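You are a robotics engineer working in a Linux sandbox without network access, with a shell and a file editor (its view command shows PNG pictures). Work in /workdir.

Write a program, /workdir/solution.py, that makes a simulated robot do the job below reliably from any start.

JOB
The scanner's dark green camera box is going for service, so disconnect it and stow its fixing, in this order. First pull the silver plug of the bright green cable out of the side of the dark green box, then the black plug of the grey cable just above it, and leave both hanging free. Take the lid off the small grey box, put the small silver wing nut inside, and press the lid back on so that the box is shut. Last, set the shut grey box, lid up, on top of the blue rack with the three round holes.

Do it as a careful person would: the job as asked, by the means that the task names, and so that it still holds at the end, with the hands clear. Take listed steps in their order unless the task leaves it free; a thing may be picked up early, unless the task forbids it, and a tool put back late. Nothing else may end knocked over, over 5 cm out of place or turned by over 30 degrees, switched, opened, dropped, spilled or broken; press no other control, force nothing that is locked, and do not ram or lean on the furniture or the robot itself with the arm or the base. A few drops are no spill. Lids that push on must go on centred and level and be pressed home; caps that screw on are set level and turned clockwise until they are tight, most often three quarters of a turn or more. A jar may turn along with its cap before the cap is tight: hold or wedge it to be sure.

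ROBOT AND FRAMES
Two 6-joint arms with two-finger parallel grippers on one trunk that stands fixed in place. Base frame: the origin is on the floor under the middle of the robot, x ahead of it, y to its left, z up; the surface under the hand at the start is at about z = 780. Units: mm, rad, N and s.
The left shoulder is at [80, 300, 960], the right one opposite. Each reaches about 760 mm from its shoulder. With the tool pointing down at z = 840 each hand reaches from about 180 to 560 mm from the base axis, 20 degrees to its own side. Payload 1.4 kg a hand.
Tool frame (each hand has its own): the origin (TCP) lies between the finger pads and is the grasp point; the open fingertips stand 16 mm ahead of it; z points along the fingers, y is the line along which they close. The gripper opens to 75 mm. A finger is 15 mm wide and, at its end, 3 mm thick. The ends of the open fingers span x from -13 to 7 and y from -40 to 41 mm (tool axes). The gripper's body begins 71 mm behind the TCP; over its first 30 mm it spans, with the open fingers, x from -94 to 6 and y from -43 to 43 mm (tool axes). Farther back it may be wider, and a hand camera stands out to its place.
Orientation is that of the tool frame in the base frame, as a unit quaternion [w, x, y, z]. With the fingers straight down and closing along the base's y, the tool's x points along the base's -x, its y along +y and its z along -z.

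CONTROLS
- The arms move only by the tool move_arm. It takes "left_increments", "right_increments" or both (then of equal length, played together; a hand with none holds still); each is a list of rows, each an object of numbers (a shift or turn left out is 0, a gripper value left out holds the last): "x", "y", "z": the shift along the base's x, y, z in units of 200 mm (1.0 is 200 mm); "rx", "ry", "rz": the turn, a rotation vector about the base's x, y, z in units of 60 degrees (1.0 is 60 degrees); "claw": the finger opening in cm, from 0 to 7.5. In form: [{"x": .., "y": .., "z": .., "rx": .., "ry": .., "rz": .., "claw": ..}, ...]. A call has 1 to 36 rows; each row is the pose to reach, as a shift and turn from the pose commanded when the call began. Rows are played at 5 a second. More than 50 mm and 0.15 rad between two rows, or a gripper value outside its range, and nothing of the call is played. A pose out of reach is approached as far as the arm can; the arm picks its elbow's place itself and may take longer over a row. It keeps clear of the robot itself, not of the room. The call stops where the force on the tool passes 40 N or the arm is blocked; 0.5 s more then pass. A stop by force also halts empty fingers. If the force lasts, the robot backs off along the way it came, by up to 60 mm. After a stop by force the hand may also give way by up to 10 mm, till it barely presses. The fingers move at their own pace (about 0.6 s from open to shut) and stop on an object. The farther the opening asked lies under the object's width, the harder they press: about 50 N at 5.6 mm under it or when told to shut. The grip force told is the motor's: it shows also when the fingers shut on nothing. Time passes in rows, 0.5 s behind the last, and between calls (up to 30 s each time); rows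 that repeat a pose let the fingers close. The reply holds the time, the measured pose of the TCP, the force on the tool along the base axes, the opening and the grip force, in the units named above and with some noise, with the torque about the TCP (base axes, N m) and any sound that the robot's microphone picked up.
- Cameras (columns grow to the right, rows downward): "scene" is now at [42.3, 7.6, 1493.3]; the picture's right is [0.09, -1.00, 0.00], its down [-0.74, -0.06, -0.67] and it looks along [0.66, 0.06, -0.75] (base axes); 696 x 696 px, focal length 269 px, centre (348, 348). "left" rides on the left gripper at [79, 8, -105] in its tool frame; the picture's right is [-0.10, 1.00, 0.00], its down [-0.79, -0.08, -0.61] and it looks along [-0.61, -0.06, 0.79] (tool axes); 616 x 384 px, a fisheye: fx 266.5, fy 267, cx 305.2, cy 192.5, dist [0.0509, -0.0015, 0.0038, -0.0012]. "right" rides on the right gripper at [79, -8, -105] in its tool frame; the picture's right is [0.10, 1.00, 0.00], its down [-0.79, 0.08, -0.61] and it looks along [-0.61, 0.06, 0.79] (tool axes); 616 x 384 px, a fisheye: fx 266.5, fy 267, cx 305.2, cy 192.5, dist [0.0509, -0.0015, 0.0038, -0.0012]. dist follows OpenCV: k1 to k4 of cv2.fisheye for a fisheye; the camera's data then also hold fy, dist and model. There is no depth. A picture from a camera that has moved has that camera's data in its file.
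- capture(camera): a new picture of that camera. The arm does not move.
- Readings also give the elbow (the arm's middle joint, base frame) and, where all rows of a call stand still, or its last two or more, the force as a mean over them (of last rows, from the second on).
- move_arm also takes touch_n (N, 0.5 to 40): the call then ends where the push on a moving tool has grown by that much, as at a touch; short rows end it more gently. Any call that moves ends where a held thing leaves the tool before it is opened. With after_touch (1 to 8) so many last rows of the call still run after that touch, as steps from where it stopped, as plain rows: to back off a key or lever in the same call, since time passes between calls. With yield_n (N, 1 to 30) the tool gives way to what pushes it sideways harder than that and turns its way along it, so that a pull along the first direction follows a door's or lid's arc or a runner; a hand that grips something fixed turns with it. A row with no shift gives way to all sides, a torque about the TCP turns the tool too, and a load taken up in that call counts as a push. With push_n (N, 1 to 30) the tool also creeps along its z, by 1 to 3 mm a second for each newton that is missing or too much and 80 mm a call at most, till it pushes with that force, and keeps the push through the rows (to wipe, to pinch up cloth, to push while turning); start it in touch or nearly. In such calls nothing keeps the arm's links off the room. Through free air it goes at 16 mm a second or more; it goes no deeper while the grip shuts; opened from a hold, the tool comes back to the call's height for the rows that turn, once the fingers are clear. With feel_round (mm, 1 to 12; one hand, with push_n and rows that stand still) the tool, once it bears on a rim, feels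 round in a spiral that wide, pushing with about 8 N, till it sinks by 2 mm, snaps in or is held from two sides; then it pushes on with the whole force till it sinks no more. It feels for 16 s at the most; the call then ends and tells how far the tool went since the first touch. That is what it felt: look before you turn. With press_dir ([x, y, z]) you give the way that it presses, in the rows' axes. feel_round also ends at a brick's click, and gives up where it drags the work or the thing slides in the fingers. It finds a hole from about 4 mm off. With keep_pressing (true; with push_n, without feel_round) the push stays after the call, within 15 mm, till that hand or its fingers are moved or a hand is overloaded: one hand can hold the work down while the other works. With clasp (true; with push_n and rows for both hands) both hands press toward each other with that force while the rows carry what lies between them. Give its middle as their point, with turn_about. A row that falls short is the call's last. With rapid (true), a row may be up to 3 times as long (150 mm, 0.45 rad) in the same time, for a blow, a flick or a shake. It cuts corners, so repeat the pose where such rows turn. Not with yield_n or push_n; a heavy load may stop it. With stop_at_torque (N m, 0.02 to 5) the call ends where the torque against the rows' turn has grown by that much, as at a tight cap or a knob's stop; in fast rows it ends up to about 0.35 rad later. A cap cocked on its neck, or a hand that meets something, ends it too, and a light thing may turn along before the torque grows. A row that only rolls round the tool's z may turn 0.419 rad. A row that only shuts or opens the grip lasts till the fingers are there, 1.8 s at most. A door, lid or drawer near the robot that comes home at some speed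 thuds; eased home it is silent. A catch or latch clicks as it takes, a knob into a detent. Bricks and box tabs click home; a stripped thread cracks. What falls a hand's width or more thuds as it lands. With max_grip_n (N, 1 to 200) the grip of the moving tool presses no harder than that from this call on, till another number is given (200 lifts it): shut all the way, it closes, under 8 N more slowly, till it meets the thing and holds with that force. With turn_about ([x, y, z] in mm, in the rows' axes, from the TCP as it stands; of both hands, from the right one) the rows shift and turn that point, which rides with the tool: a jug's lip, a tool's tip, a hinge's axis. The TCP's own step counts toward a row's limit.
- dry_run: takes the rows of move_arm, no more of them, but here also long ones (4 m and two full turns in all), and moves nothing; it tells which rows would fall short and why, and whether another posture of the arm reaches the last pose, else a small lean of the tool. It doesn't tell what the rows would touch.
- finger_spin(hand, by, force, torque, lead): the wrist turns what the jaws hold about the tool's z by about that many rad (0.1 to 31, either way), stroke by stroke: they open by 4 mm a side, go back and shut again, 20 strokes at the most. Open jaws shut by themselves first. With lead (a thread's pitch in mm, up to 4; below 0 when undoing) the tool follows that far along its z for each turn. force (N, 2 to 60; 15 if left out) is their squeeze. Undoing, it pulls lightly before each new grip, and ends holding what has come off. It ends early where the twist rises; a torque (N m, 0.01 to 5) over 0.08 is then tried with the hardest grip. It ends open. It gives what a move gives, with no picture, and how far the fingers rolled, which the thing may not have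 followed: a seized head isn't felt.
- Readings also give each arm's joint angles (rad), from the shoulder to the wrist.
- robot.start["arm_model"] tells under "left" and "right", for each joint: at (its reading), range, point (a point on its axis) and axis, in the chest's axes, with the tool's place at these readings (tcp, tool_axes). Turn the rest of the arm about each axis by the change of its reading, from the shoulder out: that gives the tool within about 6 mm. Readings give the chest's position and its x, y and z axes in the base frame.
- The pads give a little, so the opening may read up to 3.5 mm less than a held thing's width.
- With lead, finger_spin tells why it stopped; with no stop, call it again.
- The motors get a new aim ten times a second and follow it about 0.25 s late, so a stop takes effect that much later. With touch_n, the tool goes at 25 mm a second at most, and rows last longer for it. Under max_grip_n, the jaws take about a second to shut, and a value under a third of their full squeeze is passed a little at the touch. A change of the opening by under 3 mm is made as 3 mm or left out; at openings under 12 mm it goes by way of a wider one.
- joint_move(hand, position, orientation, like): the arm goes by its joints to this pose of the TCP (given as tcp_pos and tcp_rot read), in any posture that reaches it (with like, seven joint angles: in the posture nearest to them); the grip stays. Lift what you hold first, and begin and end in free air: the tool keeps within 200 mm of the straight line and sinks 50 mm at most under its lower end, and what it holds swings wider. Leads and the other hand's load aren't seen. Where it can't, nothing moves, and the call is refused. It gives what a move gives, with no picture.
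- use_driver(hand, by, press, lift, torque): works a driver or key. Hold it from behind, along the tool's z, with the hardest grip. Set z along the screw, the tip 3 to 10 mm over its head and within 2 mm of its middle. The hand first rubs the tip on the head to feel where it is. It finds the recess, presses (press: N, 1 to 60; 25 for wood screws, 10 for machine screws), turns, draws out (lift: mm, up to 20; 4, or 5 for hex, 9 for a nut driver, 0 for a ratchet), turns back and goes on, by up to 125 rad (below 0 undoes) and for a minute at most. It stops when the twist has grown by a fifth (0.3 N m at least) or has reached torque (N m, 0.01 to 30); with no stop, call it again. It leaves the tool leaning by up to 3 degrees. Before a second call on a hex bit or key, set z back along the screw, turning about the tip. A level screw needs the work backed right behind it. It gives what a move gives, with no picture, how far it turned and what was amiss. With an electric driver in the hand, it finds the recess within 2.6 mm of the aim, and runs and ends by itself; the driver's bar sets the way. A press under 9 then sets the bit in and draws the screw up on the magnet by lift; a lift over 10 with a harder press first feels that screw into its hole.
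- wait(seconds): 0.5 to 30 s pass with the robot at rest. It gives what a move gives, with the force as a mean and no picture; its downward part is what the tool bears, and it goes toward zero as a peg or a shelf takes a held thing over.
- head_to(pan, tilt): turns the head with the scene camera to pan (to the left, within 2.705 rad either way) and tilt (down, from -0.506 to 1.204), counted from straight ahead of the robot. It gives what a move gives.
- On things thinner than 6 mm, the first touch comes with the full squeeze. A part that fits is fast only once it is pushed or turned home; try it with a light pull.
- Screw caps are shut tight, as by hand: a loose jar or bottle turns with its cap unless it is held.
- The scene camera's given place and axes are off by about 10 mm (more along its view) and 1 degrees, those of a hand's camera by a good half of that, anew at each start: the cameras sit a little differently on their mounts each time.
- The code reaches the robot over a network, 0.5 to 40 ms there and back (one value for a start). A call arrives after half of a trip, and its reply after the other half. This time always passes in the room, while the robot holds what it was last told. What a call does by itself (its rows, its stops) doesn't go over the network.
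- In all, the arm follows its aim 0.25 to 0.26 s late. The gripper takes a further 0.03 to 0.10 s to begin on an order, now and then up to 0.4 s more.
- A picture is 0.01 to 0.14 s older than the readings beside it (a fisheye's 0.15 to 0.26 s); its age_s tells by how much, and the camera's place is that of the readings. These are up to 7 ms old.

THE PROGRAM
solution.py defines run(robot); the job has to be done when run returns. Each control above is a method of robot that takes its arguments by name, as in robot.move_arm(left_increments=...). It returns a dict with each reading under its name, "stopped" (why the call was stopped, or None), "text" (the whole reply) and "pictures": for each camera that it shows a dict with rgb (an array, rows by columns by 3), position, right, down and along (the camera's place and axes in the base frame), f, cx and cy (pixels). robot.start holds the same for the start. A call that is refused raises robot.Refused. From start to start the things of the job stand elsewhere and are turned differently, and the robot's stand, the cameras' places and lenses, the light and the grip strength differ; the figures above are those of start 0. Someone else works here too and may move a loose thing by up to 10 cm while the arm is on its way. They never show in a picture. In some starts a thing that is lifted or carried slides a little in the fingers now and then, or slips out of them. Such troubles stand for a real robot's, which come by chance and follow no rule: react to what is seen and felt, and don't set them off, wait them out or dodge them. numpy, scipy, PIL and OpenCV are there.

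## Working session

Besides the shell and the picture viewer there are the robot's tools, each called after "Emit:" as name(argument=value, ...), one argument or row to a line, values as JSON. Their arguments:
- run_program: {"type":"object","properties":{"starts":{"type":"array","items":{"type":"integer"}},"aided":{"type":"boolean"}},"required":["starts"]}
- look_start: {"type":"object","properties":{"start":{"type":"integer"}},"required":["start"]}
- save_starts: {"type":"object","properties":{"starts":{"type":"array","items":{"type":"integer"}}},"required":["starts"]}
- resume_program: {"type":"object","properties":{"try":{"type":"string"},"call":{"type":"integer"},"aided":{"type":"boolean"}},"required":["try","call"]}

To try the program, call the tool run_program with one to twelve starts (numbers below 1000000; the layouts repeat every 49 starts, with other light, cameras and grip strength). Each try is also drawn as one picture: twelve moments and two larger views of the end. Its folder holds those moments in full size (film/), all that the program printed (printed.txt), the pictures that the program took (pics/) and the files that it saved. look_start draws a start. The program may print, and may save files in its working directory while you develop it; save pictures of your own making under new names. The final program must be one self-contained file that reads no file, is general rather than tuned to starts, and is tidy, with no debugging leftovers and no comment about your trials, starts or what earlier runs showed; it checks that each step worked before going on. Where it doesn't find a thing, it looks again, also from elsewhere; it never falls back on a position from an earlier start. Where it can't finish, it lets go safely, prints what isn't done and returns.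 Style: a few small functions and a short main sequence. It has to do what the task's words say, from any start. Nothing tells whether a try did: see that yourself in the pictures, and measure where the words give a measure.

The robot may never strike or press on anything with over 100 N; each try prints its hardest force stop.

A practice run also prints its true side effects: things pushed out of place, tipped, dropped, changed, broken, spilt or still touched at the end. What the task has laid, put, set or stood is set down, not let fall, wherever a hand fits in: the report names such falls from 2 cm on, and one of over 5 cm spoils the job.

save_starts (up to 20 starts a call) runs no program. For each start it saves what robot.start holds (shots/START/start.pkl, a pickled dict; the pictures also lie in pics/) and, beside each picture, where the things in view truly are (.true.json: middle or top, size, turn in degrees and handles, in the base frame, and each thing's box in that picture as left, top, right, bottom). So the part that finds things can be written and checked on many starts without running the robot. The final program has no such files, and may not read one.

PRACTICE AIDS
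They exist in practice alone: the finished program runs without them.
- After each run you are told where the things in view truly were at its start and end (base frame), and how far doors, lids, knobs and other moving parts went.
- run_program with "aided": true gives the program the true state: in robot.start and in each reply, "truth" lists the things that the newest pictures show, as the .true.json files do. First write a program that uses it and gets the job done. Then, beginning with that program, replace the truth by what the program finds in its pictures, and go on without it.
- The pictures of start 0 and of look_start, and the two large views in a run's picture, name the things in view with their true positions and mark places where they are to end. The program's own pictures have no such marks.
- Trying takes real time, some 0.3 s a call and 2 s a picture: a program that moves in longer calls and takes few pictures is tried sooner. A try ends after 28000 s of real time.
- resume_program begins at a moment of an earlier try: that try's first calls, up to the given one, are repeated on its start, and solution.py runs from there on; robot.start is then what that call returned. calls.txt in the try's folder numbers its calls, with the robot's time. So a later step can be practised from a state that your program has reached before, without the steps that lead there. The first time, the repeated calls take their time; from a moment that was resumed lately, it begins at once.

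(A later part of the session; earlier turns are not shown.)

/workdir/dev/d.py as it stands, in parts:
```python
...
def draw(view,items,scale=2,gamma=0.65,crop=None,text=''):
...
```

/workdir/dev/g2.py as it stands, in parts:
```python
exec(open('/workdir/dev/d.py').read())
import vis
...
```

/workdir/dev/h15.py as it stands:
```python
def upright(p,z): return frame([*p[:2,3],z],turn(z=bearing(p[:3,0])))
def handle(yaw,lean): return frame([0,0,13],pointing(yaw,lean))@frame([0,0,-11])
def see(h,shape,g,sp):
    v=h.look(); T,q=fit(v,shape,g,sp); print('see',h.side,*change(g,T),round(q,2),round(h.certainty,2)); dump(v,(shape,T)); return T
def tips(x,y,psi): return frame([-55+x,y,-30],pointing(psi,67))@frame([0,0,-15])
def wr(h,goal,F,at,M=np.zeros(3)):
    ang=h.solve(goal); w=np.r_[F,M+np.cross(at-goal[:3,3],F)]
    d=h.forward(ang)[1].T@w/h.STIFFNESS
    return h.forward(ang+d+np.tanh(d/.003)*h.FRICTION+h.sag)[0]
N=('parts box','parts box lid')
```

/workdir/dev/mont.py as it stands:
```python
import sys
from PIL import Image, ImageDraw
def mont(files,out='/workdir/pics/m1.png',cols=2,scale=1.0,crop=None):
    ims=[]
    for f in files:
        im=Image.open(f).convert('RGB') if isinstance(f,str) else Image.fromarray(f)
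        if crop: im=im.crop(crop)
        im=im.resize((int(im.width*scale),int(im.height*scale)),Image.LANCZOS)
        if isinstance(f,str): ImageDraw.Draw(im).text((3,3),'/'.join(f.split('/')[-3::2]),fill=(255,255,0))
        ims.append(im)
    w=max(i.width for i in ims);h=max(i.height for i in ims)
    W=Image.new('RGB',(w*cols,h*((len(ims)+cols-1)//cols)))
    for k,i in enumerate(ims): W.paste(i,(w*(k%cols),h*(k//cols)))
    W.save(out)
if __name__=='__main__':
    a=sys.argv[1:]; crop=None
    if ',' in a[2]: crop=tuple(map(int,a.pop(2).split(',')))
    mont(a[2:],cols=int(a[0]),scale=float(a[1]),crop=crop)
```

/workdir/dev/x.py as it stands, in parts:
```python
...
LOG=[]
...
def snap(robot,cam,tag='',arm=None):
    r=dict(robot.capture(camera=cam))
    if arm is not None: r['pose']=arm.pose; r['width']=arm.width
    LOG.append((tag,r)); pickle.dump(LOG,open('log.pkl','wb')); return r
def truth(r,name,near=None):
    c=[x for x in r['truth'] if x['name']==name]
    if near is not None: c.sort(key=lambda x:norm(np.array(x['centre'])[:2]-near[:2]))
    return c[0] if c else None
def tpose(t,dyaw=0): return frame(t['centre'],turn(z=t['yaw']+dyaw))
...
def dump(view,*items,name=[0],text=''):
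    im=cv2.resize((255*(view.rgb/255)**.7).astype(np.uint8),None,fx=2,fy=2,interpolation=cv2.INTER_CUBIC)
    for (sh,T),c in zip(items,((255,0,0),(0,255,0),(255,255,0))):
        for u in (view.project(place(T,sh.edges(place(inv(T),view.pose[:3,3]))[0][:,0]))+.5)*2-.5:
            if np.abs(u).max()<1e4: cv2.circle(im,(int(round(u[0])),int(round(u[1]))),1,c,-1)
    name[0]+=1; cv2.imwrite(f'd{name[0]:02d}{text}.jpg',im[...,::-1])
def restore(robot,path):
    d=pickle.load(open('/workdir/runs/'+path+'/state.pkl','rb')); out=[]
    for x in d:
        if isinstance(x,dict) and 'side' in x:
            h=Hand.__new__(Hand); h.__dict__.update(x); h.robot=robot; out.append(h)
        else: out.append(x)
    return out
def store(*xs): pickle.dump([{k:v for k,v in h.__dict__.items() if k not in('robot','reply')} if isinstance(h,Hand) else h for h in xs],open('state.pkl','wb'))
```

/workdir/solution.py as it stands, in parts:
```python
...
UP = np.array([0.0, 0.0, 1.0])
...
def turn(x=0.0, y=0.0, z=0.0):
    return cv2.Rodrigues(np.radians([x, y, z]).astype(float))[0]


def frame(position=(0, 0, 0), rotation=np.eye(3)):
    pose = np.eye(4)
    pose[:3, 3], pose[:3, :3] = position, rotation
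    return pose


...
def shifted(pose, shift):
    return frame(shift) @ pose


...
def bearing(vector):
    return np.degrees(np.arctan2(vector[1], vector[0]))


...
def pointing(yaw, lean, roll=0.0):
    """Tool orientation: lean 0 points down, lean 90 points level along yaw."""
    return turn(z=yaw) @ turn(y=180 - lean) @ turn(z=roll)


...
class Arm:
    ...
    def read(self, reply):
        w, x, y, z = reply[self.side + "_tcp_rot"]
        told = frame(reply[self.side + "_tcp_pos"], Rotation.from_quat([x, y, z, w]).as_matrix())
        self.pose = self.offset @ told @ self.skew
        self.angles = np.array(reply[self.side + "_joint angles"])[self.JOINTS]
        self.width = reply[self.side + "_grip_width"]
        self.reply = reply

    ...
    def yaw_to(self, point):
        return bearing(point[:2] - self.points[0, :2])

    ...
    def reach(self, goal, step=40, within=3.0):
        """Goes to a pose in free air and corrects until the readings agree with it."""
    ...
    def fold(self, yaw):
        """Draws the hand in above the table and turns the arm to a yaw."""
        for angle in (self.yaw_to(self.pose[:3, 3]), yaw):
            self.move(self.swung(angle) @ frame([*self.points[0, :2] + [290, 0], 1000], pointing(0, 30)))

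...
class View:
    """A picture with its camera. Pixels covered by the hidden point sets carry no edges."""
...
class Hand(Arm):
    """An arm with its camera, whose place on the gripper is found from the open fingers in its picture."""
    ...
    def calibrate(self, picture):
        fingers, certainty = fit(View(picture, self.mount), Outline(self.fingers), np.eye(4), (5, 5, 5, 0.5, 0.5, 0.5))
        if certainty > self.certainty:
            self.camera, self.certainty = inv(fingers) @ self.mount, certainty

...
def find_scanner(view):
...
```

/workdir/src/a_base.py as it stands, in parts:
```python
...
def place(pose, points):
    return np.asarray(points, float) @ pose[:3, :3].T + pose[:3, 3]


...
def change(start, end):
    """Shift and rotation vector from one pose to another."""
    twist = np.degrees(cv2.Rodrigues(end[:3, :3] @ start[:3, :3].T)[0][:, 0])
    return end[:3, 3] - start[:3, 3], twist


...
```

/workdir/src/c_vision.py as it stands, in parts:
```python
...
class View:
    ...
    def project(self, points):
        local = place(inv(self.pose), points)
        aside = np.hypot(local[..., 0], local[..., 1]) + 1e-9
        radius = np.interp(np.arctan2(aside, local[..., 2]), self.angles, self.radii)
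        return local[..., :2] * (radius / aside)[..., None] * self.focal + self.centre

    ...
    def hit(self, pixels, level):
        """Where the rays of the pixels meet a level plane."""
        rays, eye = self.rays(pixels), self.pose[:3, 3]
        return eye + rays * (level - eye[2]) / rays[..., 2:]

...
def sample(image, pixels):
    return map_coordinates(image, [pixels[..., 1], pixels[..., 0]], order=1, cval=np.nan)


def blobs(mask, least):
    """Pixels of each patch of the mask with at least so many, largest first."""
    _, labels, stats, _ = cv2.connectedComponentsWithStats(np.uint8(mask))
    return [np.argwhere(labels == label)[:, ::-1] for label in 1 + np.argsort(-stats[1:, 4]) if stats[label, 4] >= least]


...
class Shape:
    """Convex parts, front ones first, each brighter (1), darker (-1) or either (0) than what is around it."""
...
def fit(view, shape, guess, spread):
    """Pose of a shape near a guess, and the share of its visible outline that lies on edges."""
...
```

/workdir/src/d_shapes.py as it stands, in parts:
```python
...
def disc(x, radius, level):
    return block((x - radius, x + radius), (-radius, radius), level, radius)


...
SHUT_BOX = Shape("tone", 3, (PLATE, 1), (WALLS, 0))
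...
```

View /workdir/pics/m1.png

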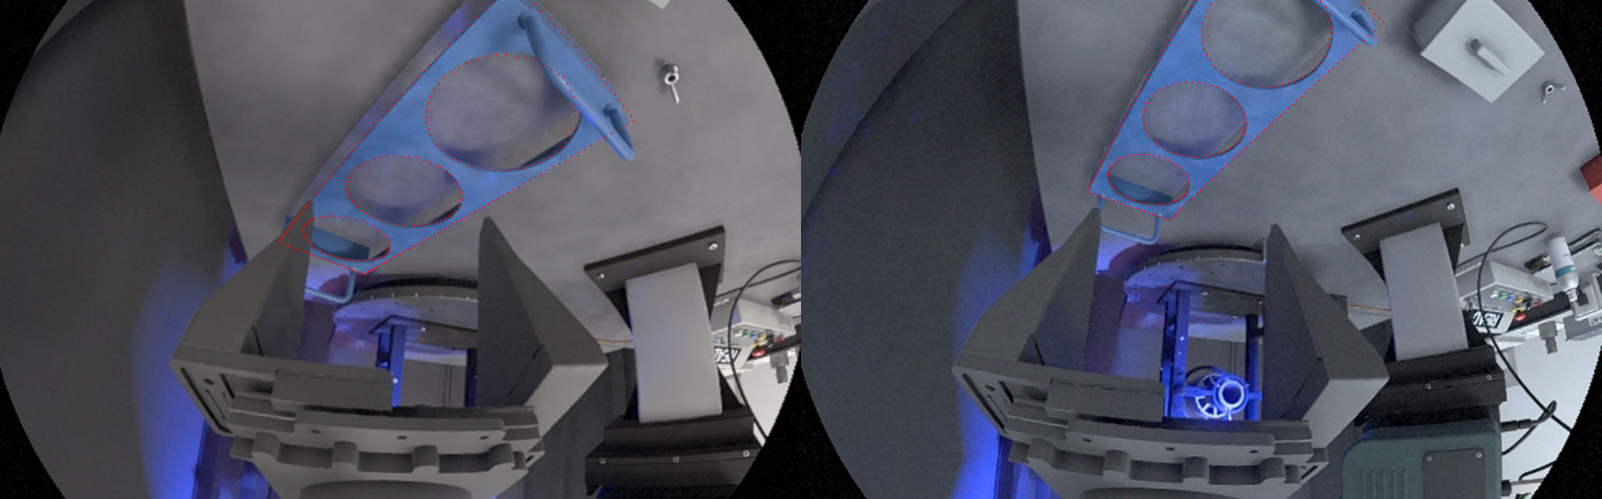

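```bash
cd /workdir; cat > dev/e24.py <<'E'
def run(robot):
    H=[Hand(robot,s) for s in('left','right')]
    S=find_scanner(View(robot.start['pictures']['scene'])); ahead=bearing(S[:3,0])+30
    for h,s in zip(H,(1,-1)): h.fold(ahead+s*85)
    robot.head_to(pan=float(np.radians(ahead)),tilt=.85); robot.wait(seconds=.5); r=snap(robot,'scene','survey'); r['scanner']=S
    b=min([t for t in r['truth'] if t['name']=='parts box'],key=lambda t:t['centre']@turn(z=ahead)[:,1]); box=upright(tpose(b),825)
    def rec(h,tag):
        h.read(robot.wait(seconds=.5)); r=snap(robot,h.side,tag,h); r['angles']=h.angles
        if h.certainty<.9: h.calibrate(r['pictures'][h.side])
        return r
    h=min(H,key=lambda h:norm(h.points[0]-box[:3,3])); h.fold(h.yaw_to(box[:3,3])); nut=truth(r,'wing nut')
    yaw=min((90,-90),key=lambda y:abs((bearing(box[:3,0])+y-ahead+180)%360-180))
    for lean,up,back in ((20,110,0),(20,45,0),(40,30,40),(60,30,50),(20,110,0)):
        try: h.reach(shifted(box@handle(yaw,lean)@frame([0,0,-back]),UP*up)); r=rec(h,'box'); nut=truth(r,'wing nut') or nut
        except Failed as e: print(e)
    n=np.array(nut['centre']); g=min(H,key=lambda h:norm(h.points[0]-n))
    if g is not h: h.fold(ahead+(85 if h.side=='left' else -85))
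    g.fold(g.yaw_to(n))
    for lean,z,dy in ((25,910,0),(25,850,20),(30,825,0)):
        try: g.reach(frame([*n[:2],z],pointing(g.yaw_to(n)+dy,lean+10*(norm(n-g.points[0])>580)))); rec(g,'nut')
        except Failed as e: print(e)
    pickle.dump(LOG,open('log.pkl','wb')); store(*H)
E
cat src/*.py dev/x.py dev/h15.py dev/e24.py > solution.py
```

```text
(no output)
```

Emit:
run_program(
  starts=[1,5,8,11,13,17,23,31],
  aided=true,
)

```text
start 1: the program ran to its end; ended at 48 s after 37 calls; force stops 0; side effects: none; picture: runs/034_start1/film.png
truly, at the start (base frame, mm): data plug middle [600.0, 226.0, 1226.0], turned -120.0 degrees; trigger plug middle [609.0, 231.0, 1268.0], turned -120.0 degrees; parts box middle [348.0, -50.0, 802.0], turned -90.0 degrees; wing nut middle [393.0, 142.0, 790.0], turned -44.0 degrees; blue component rack middle [591.0, -80.0, 830.0], turned 110.0 degrees; parts box lid middle [348.0, 400.0, 835.0], turned -90.0 degrees; parts box middle [348.0, 400.0, 802.0], turned -90.0 degrees; parts box lid middle [348.0, -50.0, 835.0], turned -90.0 degrees; black scanner lead middle [712.0, 447.0, 937.0]; spray can button middle [605.0, 615.0, 927.0], slid to -0.0 (shut 0.0, open 4.0); matting spray can middle [605.0, 615.0, 848.0], turned -90.0 degrees; black link cable middle [657.0, 389.0, 1161.0]; green data cable middle [604.0, 291.0, 1241.0]; camera box data socket middle [629.0, 209.0, 1226.0], slid to -0.0 (shut 0.0, open 0.0); grey trigger cable middle [604.0, 282.0, 1270.0]
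truly, at the end (base frame, mm): data plug middle [600.0, 226.0, 1226.0], turned -120.0 degrees; trigger plug middle [609.0, 231.0, 1268.0], turned -120.0 degrees; parts box middle [348.0, -50.0, 802.0], turned -90.0 degrees; wing nut middle [393.0, 142.0, 790.0], turned -44.0 degrees; blue component rack middle [591.0, -80.0, 830.0], turned 110.0 degrees; parts box lid middle [348.0, -50.0, 835.0], turned -90.0 degrees; parts box lid middle [348.0, 400.0, 835.0], turned -90.0 degrees; parts box middle [348.0, 400.0, 802.0], turned -90.0 degrees
truly, parts that move: spray can button slides from 0 (shut) to 4 (open) mm: -0 at the start, -0 to -0 on the way, -0 at the end; camera box data socket slides from 0 (shut) to 0 (open) mm: -0 at the start, -0 to -0 on the way, -0 at the end; camera box trigger socket slides from 0 (shut) to 0 (open) mm: 0 at the start, 0 to 0 on the way, 0 at the end

start 5: the program crashed; ended at 23 s after 15 calls; force stops 0; side effects: none; picture: runs/034_start5/film.png
truly, at the start (base frame, mm): data plug middle [700.0, 276.0, 1226.0], turned -120.0 degrees; trigger plug middle [709.0, 281.0, 1268.0], turned -120.0 degrees; parts box middle [550.0, 0.0, 802.0], turned -90.0 degrees; blue component rack middle [831.0, -197.0, 830.0], turned 125.0 degrees; parts box lid middle [550.0, 450.0, 835.0], turned -90.0 degrees; parts box middle [550.0, 450.0, 802.0], turned -90.0 degrees; parts box lid middle [550.0, 0.0, 835.0], turned -90.0 degrees
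truly, at the end (base frame, mm): data plug middle [700.0, 276.0, 1226.0], turned -120.0 degrees; trigger plug middle [709.0, 281.0, 1268.0], turned -120.0 degrees; parts box middle [550.0, 0.0, 802.0], turned -90.0 degrees; blue component rack middle [831.0, -197.0, 830.0], turned 125.0 degrees; parts box lid middle [550.0, 0.0, 835.0], turned -90.0 degrees
truly, parts that move: camera box data socket slides from 0 (shut) to 0 (open) mm: -0 at the start, -0 to -0 on the way, -0 at the end
a pose is out of the left arm's reach
a pose is out of the left arm's reach
a pose is out of the left arm's reach
Traceback (most recent call last):
  File "solution.py", line 507, in run
    n=np.array(nut['centre']); g=min(H,key=lambda h:norm(h.points[0]-n))
               ~~~^^^^^^^^^^
TypeError: 'NoneType' object is not subscriptable

start 8: the program ran to its end; ended at 45 s after 42 calls; force stops 0; side effects: none; picture: runs/034_start8/film.png
truly, at the start (base frame, mm): data plug middle [650.0, 176.0, 1226.0], turned -120.0 degrees; trigger plug middle [659.0, 181.0, 1268.0], turned -120.0 degrees; parts box middle [460.0, -247.0, 802.0], turned -90.0 degrees; wing nut middle [594.0, -49.0, 790.0], turned -77.0 degrees; blue component rack middle [714.0, -304.0, 830.0], turned -58.0 degrees; parts box lid middle [460.0, -247.0, 835.0], turned -90.0 degrees; parts box lid middle [460.0, 203.0, 835.0], turned -90.0 degrees; parts box middle [460.0, 203.0, 802.0], turned -90.0 degrees; matting spray can middle [655.0, 565.0, 848.0], turned -90.0 degrees; spray can button middle [655.0, 565.0, 927.0], slid to -0.0 (shut 0.0, open 4.0); black scanner lead middle [762.0, 397.0, 937.0]; black link cable middle [707.0, 339.0, 1161.0]; gauge block middle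 [420.0, 720.0, 794.0], turned -85.0 degrees; green data cable middle [654.0, 241.0, 1241.0]
truly, at the end (base frame, mm): data plug middle [650.0, 176.0, 1226.0], turned -120.0 degrees; trigger plug middle [659.0, 181.0, 1268.0], turned -120.0 degrees; parts box middle [460.0, -247.0, 802.0], turned -90.0 degrees; wing nut middle [594.0, -49.0, 790.0], turned -77.0 degrees; blue component rack middle [714.0, -304.0, 830.0], turned -58.0 degrees; parts box lid middle [460.0, -247.0, 835.0], turned -90.0 degrees; parts box lid middle [460.0, 203.0, 835.0], turned -90.0 degrees; parts box middle [460.0, 203.0, 802.0], turned -90.0 degrees; gauge block middle [420.0, 720.0, 794.0], turned -85.0 degrees; gauge block middle [420.0, 785.0, 791.0], turned -89.0 degrees; gauge block tray middle [420.0, 785.0, 784.0], turned -90.0 degrees
truly, parts that move: spray can button slides from 0 (shut) to 4 (open) mm: -0 at the start, -0 to -0 on the way, -0 at the end; camera box data socket slides from 0 (shut) to 0 (open) mm: -0 at the start, -0 to -0 on the way, -0 at the end; camera box trigger socket slides from 0 (shut) to 0 (open) mm: 0 at the start, 0 to 0 on the way, 0 at the end

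start 11: the program ran to its end; ended at 42 s after 38 calls; force stops 0; side effects: none; picture: runs/034_start11/film.png
truly, at the start (base frame, mm): data plug middle [650.0, 276.0, 1226.0], turned -120.0 degrees; trigger plug middle [659.0, 281.0, 1268.0], turned -120.0 degrees; parts box middle [460.0, 81.0, 802.0], turned -90.0 degrees; wing nut middle [558.0, 258.0, 790.0], turned -45.0 degrees; blue component rack middle [743.0, -9.0, 830.0], turned 135.0 degrees; parts box lid middle [460.0, 81.0, 835.0], turned -90.0 degrees; parts box lid middle [460.0, 531.0, 835.0], turned -90.0 degrees; parts box middle [460.0, 531.0, 802.0], turned -90.0 degrees; black scanner lead middle [762.0, 497.0, 937.0]; black link cable middle [707.0, 439.0, 1161.0]; green data cable middle [654.0, 341.0, 1241.0]; camera box data socket middle [679.0, 259.0, 1226.0], slid to -0.0 (shut 0.0, open 0.0); spray can button middle [655.0, 665.0, 927.0], slid to -0.0 (shut 0.0, open 4.0)
truly, at the end (base frame, mm): data plug middle [650.0, 276.0, 1226.0], turned -120.0 degrees; trigger plug middle [659.0, 281.0, 1268.0], turned -120.0 degrees; parts box middle [460.0, 81.0, 802.0], turned -90.0 degrees; wing nut middle [558.0, 258.0, 790.0], turned -45.0 degrees; blue component rack middle [743.0, -9.0, 830.0], turned 135.0 degrees; parts box lid middle [460.0, 81.0, 835.0], turned -90.0 degrees; parts box middle [460.0, 531.0, 802.0], turned -90.0 degrees; black scanner lead middle [762.0, 497.0, 937.0]; black link cable middle [707.0, 439.0, 1161.0]; camera box data socket middle [679.0, 259.0, 1226.0], slid to -0.0 (shut 0.0, open 0.0); matting spray can middle [655.0, 665.0, 848.0], turned -90.0 degrees; green data cable middle [654.0, 341.0, 1241.0]; spray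 can button middle [655.0, 665.0, 927.0], slid to -0.0 (shut 0.0, open 4.0)
truly, parts that move: camera box data socket slides from 0 (shut) to 0 (open) mm: -0 at the start, -0 to -0 on the way, -0 at the end; spray can button slides from 0 (shut) to 4 (open) mm: -0 at the start, -0 to -0 on the way, -0 at the end; camera box trigger socket slides from 0 (shut) to 0 (open) mm: 0 at the start, 0 to 0 on the way, 0 at the end

start 13: the program ran to its end; ended at 38 s after 36 calls; force stops 0; side effects: none; picture: runs/034_start13/film.png
truly, at the start (base frame, mm): data plug middle [655.0, -335.0, 1226.0], turned -165.0 degrees; trigger plug middle [665.0, -338.0, 1268.0], turned -165.0 degrees; parts box middle [366.0, -436.0, 802.0], turned -135.0 degrees; wing nut middle [477.0, -320.0, 790.0], turned -57.0 degrees; blue component rack middle [511.0, -663.0, 830.0], turned 47.0 degrees; parts box lid middle [366.0, -436.0, 835.0], turned -135.0 degrees; parts box lid middle [684.0, -118.0, 835.0], turned -135.0 degrees; parts box middle [684.0, -118.0, 802.0], turned -135.0 degrees; camera box data socket middle [663.0, -368.0, 1226.0], slid to -0.0 (shut 0.0, open 0.0)
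truly, at the end (base frame, mm): data plug middle [655.0, -335.0, 1226.0], turned -165.0 degrees; trigger plug middle [665.0, -338.0, 1268.0], turned -165.0 degrees; parts box middle [366.0, -436.0, 802.0], turned -135.0 degrees; wing nut middle [477.0, -320.0, 790.0], turned -57.0 degrees; blue component rack middle [511.0, -663.0, 830.0], turned 47.0 degrees; parts box lid middle [366.0, -436.0, 835.0], turned -135.0 degrees; parts box lid middle [684.0, -118.0, 835.0], turned -135.0 degrees; parts box middle [684.0, -118.0, 802.0], turned -135.0 degrees; black scanner lead middle [890.0, -258.0, 937.0]; camera box data socket middle [663.0, -368.0, 1226.0], slid to -0.0 (shut 0.0, open 0.0)
truly, parts that move: camera box data socket slides from 0 (shut) to 0 (open) mm: -0 at the start, -0 to -0 on the way, -0 at the end; camera box trigger socket slides from 0 (shut) to 0 (open) mm: 0 at the start, 0 to 0 on the way, 0 at the end

start 17: the program ran to its end; ended at 47 s after 37 calls; force stops 0; side effects: none; picture: runs/034_start17/film.png
truly, at the start (base frame, mm): data plug middle [650.0, 176.0, 1226.0], turned -120.0 degrees; trigger plug middle [659.0, 181.0, 1268.0], turned -120.0 degrees; parts box middle [499.0, -100.0, 802.0], turned -90.0 degrees; wing nut middle [458.0, 69.0, 790.0], turned 92.0 degrees; blue component rack middle [656.0, -324.0, 830.0], turned -16.0 degrees; parts box lid middle [499.0, 350.0, 835.0], turned -90.0 degrees; parts box middle [499.0, 350.0, 802.0], turned -90.0 degrees; parts box lid middle [499.0, -100.0, 835.0], turned -90.0 degrees; spray can button middle [655.0, 565.0, 927.0], slid to -0.0 (shut 0.0, open 4.0); matting spray can middle [655.0, 565.0, 848.0], turned -90.0 degrees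; black scanner lead middle [762.0, 397.0, 937.0]; black link cable middle [707.0, 339.0, 1161.0]; gauge block middle [420.0, 720.0, 794.0], turned -85.0 degrees; green data cable middle [654.0, 241.0, 1241.0]
truly, at the end (base frame, mm): data plug middle [650.0, 176.0, 1226.0], turned -120.0 degrees; trigger plug middle [659.0, 181.0, 1268.0], turned -120.0 degrees; parts box middle [499.0, -100.0, 802.0], turned -90.0 degrees; wing nut middle [458.0, 69.0, 790.0], turned 92.0 degrees; blue component rack middle [656.0, -324.0, 830.0], turned -16.0 degrees; parts box lid middle [499.0, -100.0, 835.0], turned -90.0 degrees; parts box middle [499.0, 350.0, 802.0], turned -90.0 degrees
truly, parts that move: spray can button slides from 0 (shut) to 4 (open) mm: -0 at the start, -0 to -0 on the way, -0 at the end; camera box data socket slides from 0 (shut) to 0 (open) mm: -0 at the start, -0 to -0 on the way, -0 at the end; camera box trigger socket slides from 0 (shut) to 0 (open) mm: 0 at the start, 0 to 0 on the way, 0 at the end

start 23: the program ran to its end; ended at 49 s after 38 calls; force stops 0; side effects: none; picture: runs/034_start23/film.png
truly, at the start (base frame, mm): data plug middle [600.0, 226.0, 1226.0], turned -120.0 degrees; trigger plug middle [609.0, 231.0, 1268.0], turned -120.0 degrees; parts box middle [495.0, -50.0, 802.0], turned -90.0 degrees; wing nut middle [425.0, 24.0, 790.0], turned -55.0 degrees; blue component rack middle [708.0, -67.0, 830.0], turned 107.0 degrees; parts box lid middle [495.0, 400.0, 835.0], turned -90.0 degrees; parts box middle [495.0, 400.0, 802.0], turned -90.0 degrees; parts box lid middle [495.0, -50.0, 835.0], turned -90.0 degrees; black scanner lead middle [712.0, 447.0, 937.0]; matting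 spray can middle [605.0, 615.0, 848.0], turned -90.0 degrees; spray can button middle [605.0, 615.0, 927.0], slid to -0.0 (shut 0.0, open 4.0); black link cable middle [657.0, 389.0, 1161.0]; green data cable middle [604.0, 291.0, 1241.0]; camera box data socket middle [629.0, 209.0, 1226.0], slid to -0.0 (shut 0.0, open 0.0); grey trigger cable middle [604.0, 282.0, 1270.0]
truly, at the end (base frame, mm): data plug middle [600.0, 226.0, 1226.0], turned -120.0 degrees; trigger plug middle [609.0, 231.0, 1268.0], turned -120.0 degrees; parts box middle [495.0, -50.0, 802.0], turned -90.0 degrees; wing nut middle [425.0, 24.0, 790.0], turned -55.0 degrees; blue component rack middle [708.0, -67.0, 830.0], turned 107.0 degrees; parts box lid middle [495.0, -50.0, 835.0], turned -90.0 degrees
truly, parts that move: spray can button slides from 0 (shut) to 4 (open) mm: -0 at the start, -0 to -0 on the way, -0 at the end; camera box data socket slides from 0 (shut) to 0 (open) mm: -0 at the start, -0 to -0 on the way, -0 at the end; camera box trigger socket slides from 0 (shut) to 0 (open) mm: 0 at the start, 0 to 0 on the way, 0 at the end

start 31: the program ran to its end; ended at 38 s after 32 calls; force stops 0; side effects: none; picture: runs/034_start31/film.png
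truly, at the start (base frame, mm): data plug middle [700.0, 226.0, 1226.0], turned -120.0 degrees; trigger plug middle [709.0, 231.0, 1268.0], turned -120.0 degrees; parts box middle [510.0, 21.0, 802.0], turned -90.0 degrees; wing nut middle [599.0, 234.0, 790.0], turned -140.0 degrees; blue component rack middle [639.0, -178.0, 830.0], turned 172.0 degrees; parts box lid middle [510.0, 471.0, 835.0], turned -90.0 degrees; parts box middle [510.0, 471.0, 802.0], turned -90.0 degrees; parts box lid middle [510.0, 21.0, 835.0], turned -90.0 degrees; black scanner lead middle [812.0, 447.0, 937.0]; matting spray can middle [705.0, 615.0, 848.0], turned -90.0 degrees; spray can button middle [705.0, 615.0, 927.0], slid to -0.0 (shut 0.0, open 4.0)
truly, at the end (base frame, mm): data plug middle [700.0, 226.0, 1226.0], turned -120.0 degrees; trigger plug middle [709.0, 231.0, 1268.0], turned -120.0 degrees; parts box middle [510.0, 21.0, 802.0], turned -90.0 degrees; wing nut middle [599.0, 234.0, 790.0], turned -140.0 degrees; blue component rack middle [639.0, -178.0, 830.0], turned 172.0 degrees; parts box lid middle [510.0, 21.0, 835.0], turned -90.0 degrees; parts box middle [510.0, 471.0, 802.0], turned -90.0 degrees; black scanner lead middle [812.0, 447.0, 937.0]; matting spray can middle [705.0, 615.0, 848.0], turned -90.0 degrees; black link cable middle [757.0, 389.0, 1161.0]; spray can button middle [705.0, 615.0, 927.0], slid to -0.0 (shut 0.0, open 4.0); camera box data socket middle [729.0, 209.0, 1226.0], slid to -0.0 (shut 0.0, open 0.0); green data cable middle [704.0, 291.0, 1241.0]
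truly, parts that move: spray can button slides from 0 (shut) to 4 (open) mm: -0 at the start, -0 to -0 on the way, -0 at the end; camera box data socket slides from 0 (shut) to 0 (open) mm: -0 at the start, -0 to -0 on the way, -0 at the end; camera box trigger socket slides from 0 (shut) to 0 (open) mm: 0 at the start, 0 to 0 on the way, 0 at the end
a pose is out of the left arm's reach
a pose is out of the left arm's reach
```

```bash
cd /workdir; cat > /tmp/a.py <<'E'
exec(open('/workdir/dev/d.py').read()); exec(open('/workdir/dev/h15.py').read())
D=[];ims=[]
for d in sorted(glob.glob('runs/034*/state.pkl')):
    name=d.split('/')[1]; H={h.side:h for h in restore(None,name)}; L=pickle.load(open(f'runs/{name}/log.pkl','rb'))
    ahead=bearing(L[0][1]['scanner'][:3,0])+30
    box=upright(tpose(min([t for t in L[0][1]['truth'] if t['name']=='parts box'],key=lambda t:t['centre']@turn(z=ahead)[:,1])),825); obs=[]
    for tag,r in L:
        if tag=='box':
            s,p=list(r['pictures'].items())[0]; h=H[s]; v=View(p,r['pose']@h.camera,[place(r['pose'],f) for f in h.fingers])
            T,q=fit(v,SHUT_BOX,box,(12,12,10,3,3,3)); tr=box@inv(T)@r['pose']; obs.append((r['pose'],tr,r['angles'],q))
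            print(name,s,round(h.certainty,2),*change(r['pose'],tr),round(q,2))
            if len(obs) in(3,4): ims.append(draw(v,[(SHUT_BOX,T)],1.5,crop=(260,170),text=f'{name} {q:.2f}'))
    D.append((name,h,obs))
pickle.dump([(n,{k:v for k,v in h.__dict__.items()},o) for n,h,o in D],open('/tmp/D.pkl','wb')); mont(ims,cols=4)
E
python3 /tmp/a.py
```

```text
034_start1 right 0.82 [-7.4  6.4  1.2] [ 0.9 -2.9 -0.1] 0.84
034_start1 right 0.82 [-5.8  5.7  0.4] [ 0.8 -3.  -0. ] 0.8
034_start1 right 0.82 [-7.4  5.9  0.6] [ 0.4 -3.1 -0.6] 0.67
034_start1 right 0.82 [-10.7   7.6   2. ] [ 0.2 -1.3 -0.6] 0.67
034_start1 right 0.82 [-7.3  6.2  1. ] [ 1. -3.  0.] 0.88
034_start11 left 0.98 [-9.5 -8.5  5.4] [-3.4 -4.8  0.1] 1.0
034_start11 left 0.98 [-7.9 -8.5  5.3] [-3.5 -4.6  0.1] 0.86
034_start11 left 0.98 [-10.2  -7.8   8. ] [-3.6 -4.3 -0.4] 0.83
034_start11 left 0.98 [-7.9 -6.8 16. ] [-3.8  3.5  0.2] 0.6
034_start11 left 0.98 [-9.4 -9.4  5.3] [-3.  -4.7  0.2] 1.01
034_start13 right 0.95 [-5.3  2.6 -0.6] [-1.3  0.3  1.6] 0.97
034_start13 right 0.95 [-3.8  2.8 -1.1] [-1.5  0.5  1.6] 0.82
034_start13 right 0.95 [-4.2  2.6 -2.4] [-1.8  0.9  0.8] 0.93
034_start13 right 0.95 [-2.2 -0.3  1.4] [2.9 6.1 0.3] 0.65
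034_start13 right 0.95 [-3.9  4.6 -0.6] [-1.4  0.6  1.8] 0.99
034_start17 right 0.84 [-3.  -3.9 -2.1] [-1.  -0.3 -3.2] 0.99
034_start17 right 0.84 [-2.4 -4.3 -3.1] [-1.  -0.5 -3.2] 0.83
034_start17 right 0.84 [-1.7 -5.  -6.1] [-0.1 -0.5 -2.9] 0.88
034_start17 right 0.84 [-30.7 -12.  -17.4] [-0.7 -2.3 -0.4] 0.51
034_start17 right 0.84 [-4.5 -2.1 -2.1] [-1.  -0.5 -3. ] 1.02
034_start23 right 0.82 [-7.6  6.6  3. ] [ 0.7 -3.6  2.5] 0.82
034_start23 right 0.82 [-5.8  6.   1.7] [ 0.4 -3.5  2.3] 0.88
034_start23 right 0.82 [-7.5  3.8  3.9] [-0.  -3.4  1.7] 0.83
034_start23 right 0.82 [ -7.2  -5.4 -27.8] [ 1.6 -8.5  5.8] 0.41
034_start23 right 0.82 [16.   4.8  2.7] [1.7 6.6 2.5] 0.62
034_start31 left 0.9 [-4.1 -1.1 -1.3] [ 0.  -0.9 -1.2] 0.86
034_start31 left 0.9 [-4.1  0.8 -2.2] [ 0.3 -0.8 -1.3] 0.96
034_start31 left 0.9 [-0.1 -2.3  1.2] [2.  6.2 1.7] 0.71
034_start8 right 0.85 [-4.2 -0.7  1.7] [ 2.5 -0.7 -3.7] 0.97
034_start8 right 0.85 [-4.   0.6  0.4] [ 2.6 -1.1 -3.7] 0.85
034_start8 right 0.85 [-4.4  0.4  0.1] [ 3.6 -0.9 -2.6] 0.87
034_start8 right 0.85 [-14.5  -2.  -23.4] [-6.2 -5.9  1.9] 0.48
034_start8 right 0.85 [-4.9  1.6  1.5] [ 2.5 -1.  -3.6] 0.89
```

View /workdir/pics/m1.png

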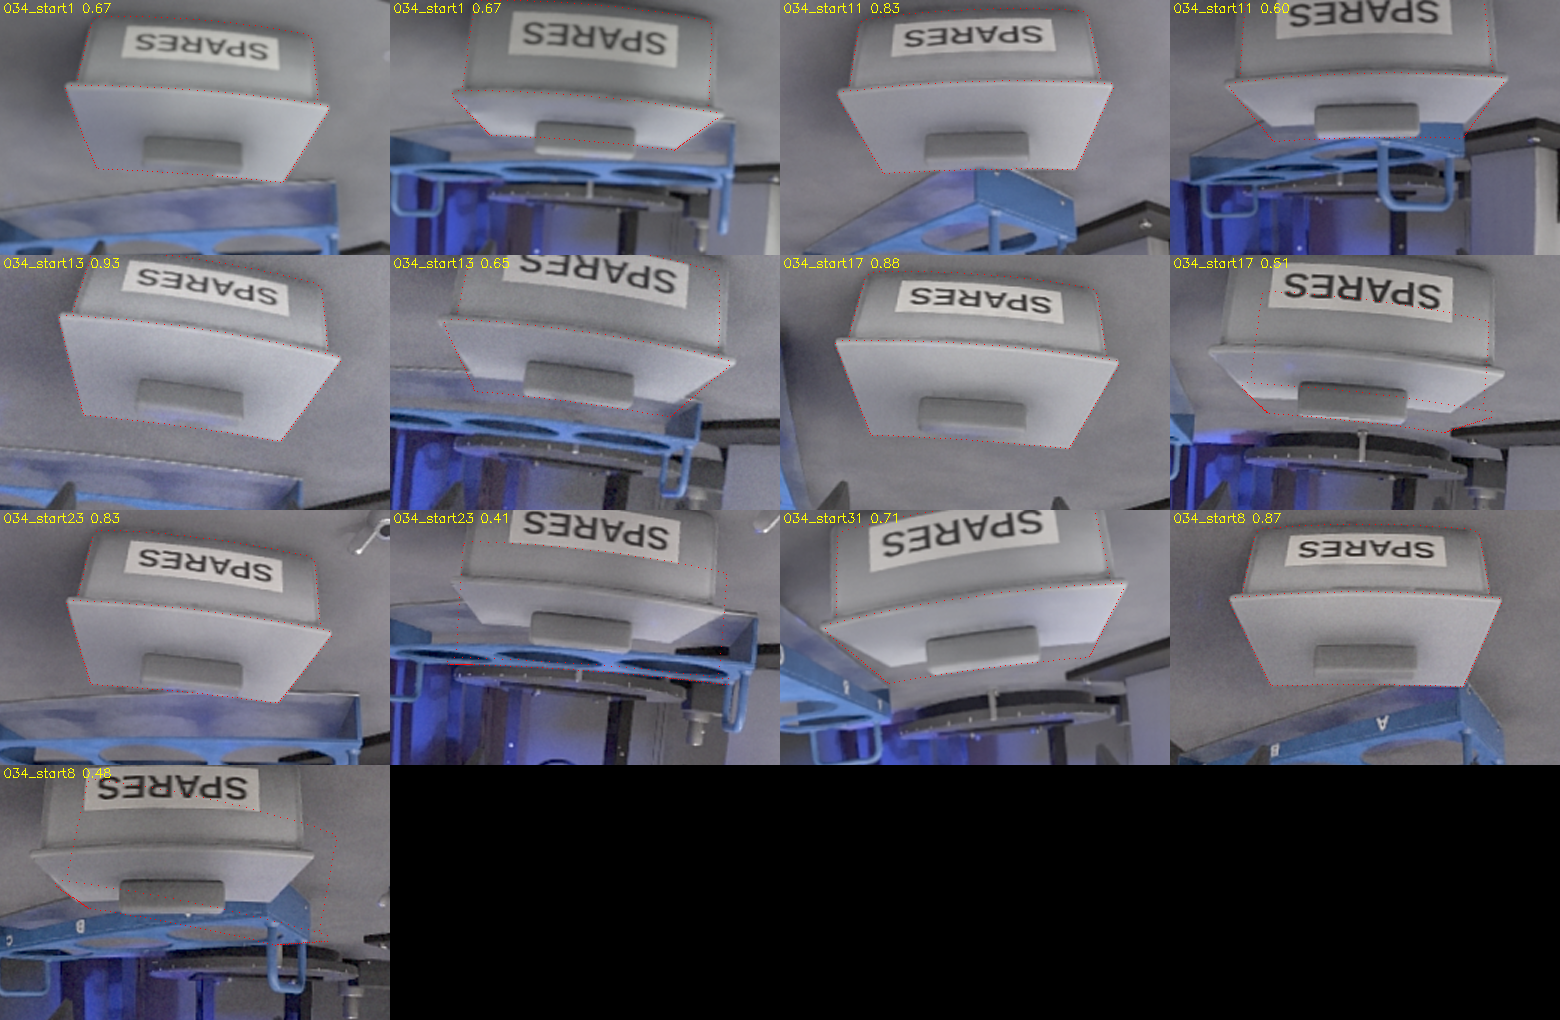

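```bash
cd /workdir; cat > dev/n1.py <<'E'
exec(open('/workdir/dev/d.py').read()); exec(open('/workdir/dev/h15.py').read())
def nutviews():
    for d in sorted(glob.glob('/workdir/runs/034*/state.pkl')):
        name=d.split('/')[3]; H={h.side:h for h in restore(None,name)}; L=pickle.load(open(f'/workdir/runs/{name}/log.pkl','rb'))
        for tag,r in L:
            if tag=='nut':
                s,p=list(r['pictures'].items())[0]; h=H[s]; v=View(p,r['pose']@h.camera,[place(r['pose'],f) for f in h.fingers])
                yield name,v,upright(tpose(truth(r,'wing nut')),780)
E
cat > /tmp/a.py <<'E'
exec(open('/workdir/dev/n1.py').read())
WING=np.array([[x,y,z] for x,z in ((6,2),(5.5,8.5),(14,18),(17.5,18.7),(19,15.5),(12,5)) for y in(-1.2,1.2)])
NUT=Shape('tone',1.2,(disc(0,3.6,(9,9)),-1),(WING,0),(WING*[-1,1,1],0),(disc(0,6,(9,9)),1),(np.vstack([disc(0,7,(0,0)),disc(0,6,(9,9))]),0))
ims=[]
for name,v,G in nutviews():
    t=time.time(); R=[fit(v,NUT,G@frame(rotation=turn(z=a)),(6,6,.1,.1,.1,25)) for a in(20,80,140)]; T,q=max(R,key=lambda r:r[1])
    ims.append(draw(v,[(NUT,T)],3,crop=(88,80),text=f"{name[4:]} {[round(float(r[1]),2) for r in R]} {(change(G,T)[1][2]+90)%180-90:.0f}"))
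print(time.time()-t); mont(ims,cols=6)
E
python3 /tmp/a.py
```

```text
0.5757339000701904
```

View /workdir/pics/m1.png

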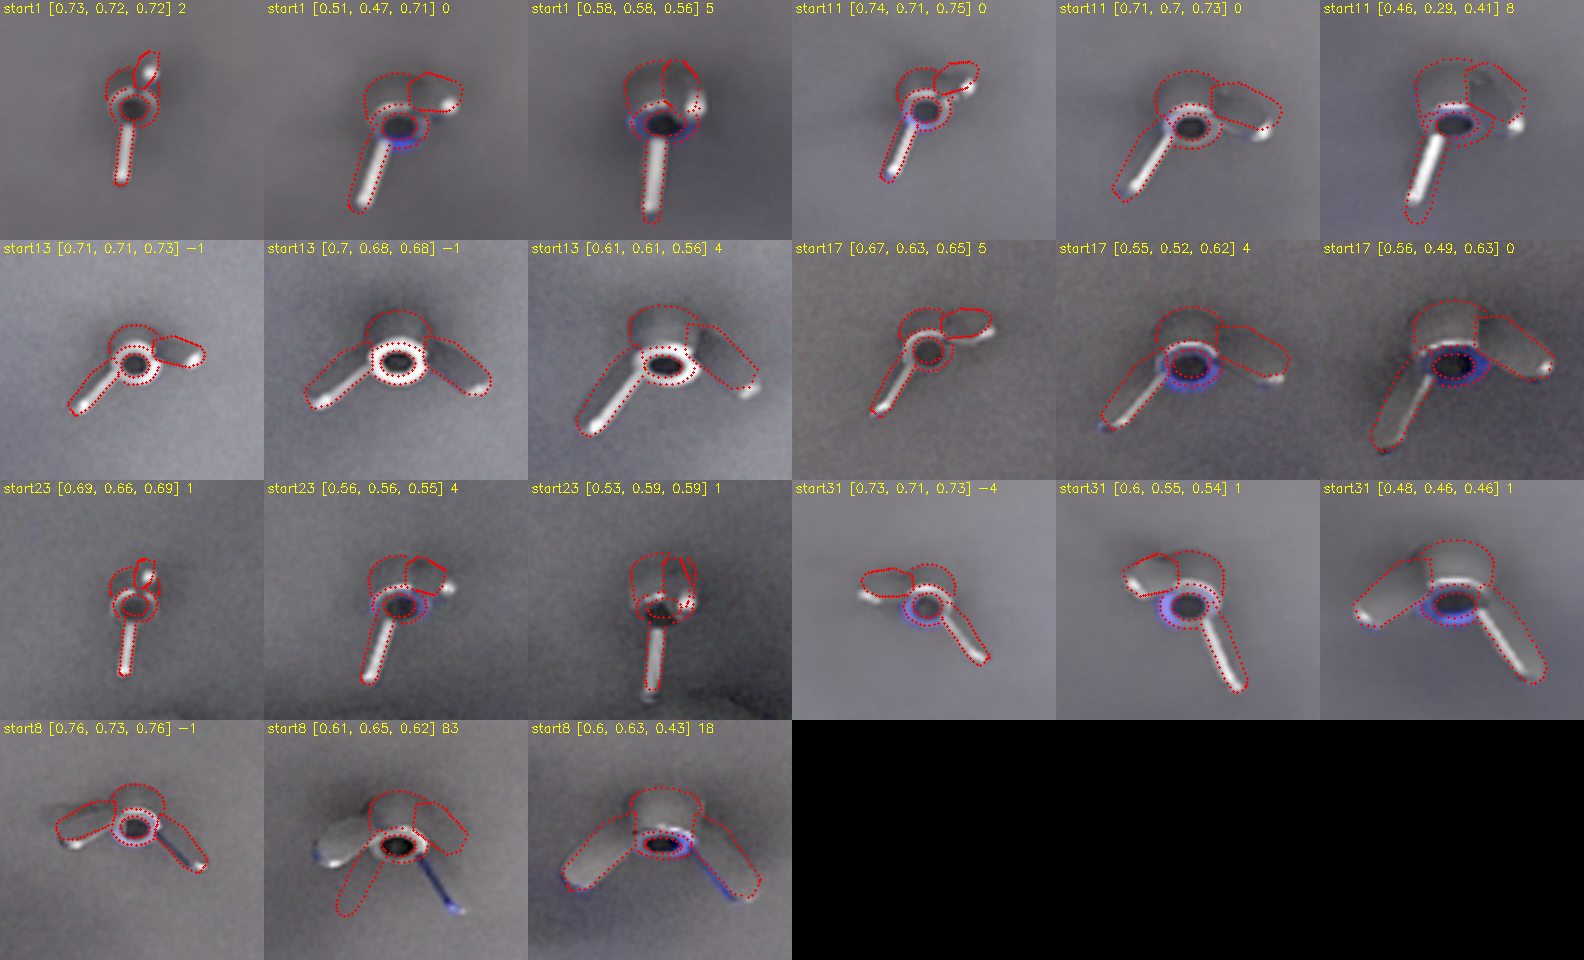

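```bash
cd /workdir; cat >> dev/n1.py <<'E'
WING = np.array([[x, y, z] for x, z in ((6, 9.5), (17, 19.5)) for y in (-1.2, 1.2)])
NUT = Shape("tone", 1.2, (disc(0, 3.6, (9, 9)), -1), (WING, 0), (WING * [-1, 1, 1], 0))
def seg(view,seeds,thr=0.1):
    tone=np.log(np.nan_to_num(view.channels['tone'],nan=1e-3)).astype(np.float32)
    rough=cv2.morphologyEx(tone,cv2.MORPH_GRADIENT,np.ones((3,3)))
    px=view.project(seeds); med=np.nanmedian(sample(rough,px))
    even=(rough<max(thr,2.5*med))&~view.colours['blue']&~view.colours['red']&np.isfinite(view.channels['tone'])
    labels=cv2.connectedComponents(cv2.erode(np.uint8(even),np.ones((3,3))),connectivity=4)[1]
    votes=np.bincount(map_coordinates(labels,px.T[::-1],order=0)); bare=labels==1+np.argmax(votes[1:])
    table=cv2.fillConvexPoly(np.zeros(bare.shape,np.uint8),cv2.convexHull(np.argwhere(bare)[:,::-1]),1)>0
    level=cv2.blur(tone*bare,(91,91))/(cv2.blur(np.float32(bare),(91,91))+1e-6)
    return bare,table,tone-level,med
E
cat > /tmp/a.py <<'E'
exec(open('/workdir/dev/n1.py').read())
ims=[]
for name,v,G in nutviews():
    seeds=G[:3,3]+np.array([[x,y,0] for x in range(-100,101,20) for y in range(-100,101,20)])
    bare,table,rel,med=seg(v,seeds); out=[]
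    for p in blobs(table&~bare,30):
        P=v.hit(p,788)[:,:2]; (c,s,a)=cv2.minAreaRect(np.float32(P))
        if 14<max(s)<75 and norm(c-G[:2,3])<200:
            R=[fit(v,NUT,frame([*P.mean(0),780],turn(z=a)),(5,5,.1,.1,.1,25)) for a in(20,80,140)]; T,q=max(R,key=lambda r:r[1])
            out.append(f"[d{norm(c-G[:2,3]):.0f} {max(s):.0f}x{min(s):.0f} q{q:.2f} y{(change(G,T)[1][2]+90)%180-90:.0f} c{norm(P.mean(0)-T[:2,3]):.0f}]")
    print(name[4:],round(med,3),*out)
    im=(255*(v.rgb/255)**.65); im[table&~bare]=im[table&~bare]*.6+[100,0,0]; im[~table]*=.4; ims.append(cv2.resize(np.uint8(im),None,fx=.65,fy=.65,interpolation=cv2.INTER_AREA))
mont(ims[::3]+ims[1::3][:5],cols=4)
E
python3 /tmp/a.py
```

```text
start1 0.016 [d5 41x17 q0.86 y0 c2]
start1 0.015 [d5 46x23 q0.78 y5 c2]
start1 0.015 [d5 49x17 q0.73 y1 c3]
start11 0.018 [d11 40x22 q0.81 y-2 c2]
start11 0.016 [d7 39x30 q0.73 y1 c1] [d141 41x14 q0.60 y-14 c3] [d168 46x17 q0.39 y29 c10]
start11 0.019 [d8 47x23 q0.51 y-5 c3]
start13 0.027 [d4 44x28 q0.78 y-2 c1] [d135 36x16 q0.36 y-25 c8] [d174 18x15 q0.35 y-75 c9]
start13 0.025 [d3 43x38 q0.74 y0 c2] [d131 26x11 q0.51 y20 c10] [d171 22x15 q0.40 y-6 c9] [d189 22x5 q0.69 y26 c9]
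start13 0.028 [d10 47x40 q0.73 y3 c2] [d109 75x10 q0.52 y0 c9] [d109 19x15 q0.53 y-37 c11] [d173 21x14 q0.32 y-72 c10] [d166 22x3 q0.45 y-35 c11] [d184 37x2 q0.31 y-12 c14] [d172 21x4 q0.36 y34 c12]
start17 0.033 [d4 48x26 q0.81 y5 c1]
start17 0.031 [d8 45x27 q0.82 y3 c3]
start17 0.034 [d11 54x36 q0.66 y2 c1] [d140 18x7 q0.48 y-27 c20]
start23 0.033 [d164 16x14 q0.44 y-25 c8] [d118 34x11 q0.52 y27 c2]
start23 0.032 [d167 15x13 q0.34 y72 c7] [d158 22x6 q0.36 y-88 c3]
start23 0.039 [d163 20x13 q0.42 y-42 c29]
start31 0.012 [d2 43x24 q0.90 y1 c0]
start31 0.012 [d8 48x22 q0.64 y-2 c2] [d172 58x15 q0.41 y62 c6]
start31 0.012 [d11 52x31 q0.78 y-7 c5]
start8 0.03 [d8 48x29 q0.74 y-0 c2]
start8 0.03 [d11 52x37 q0.62 y-67 c3]
start8 0.031 [d12 67x48 q0.64 y29 c2]
```

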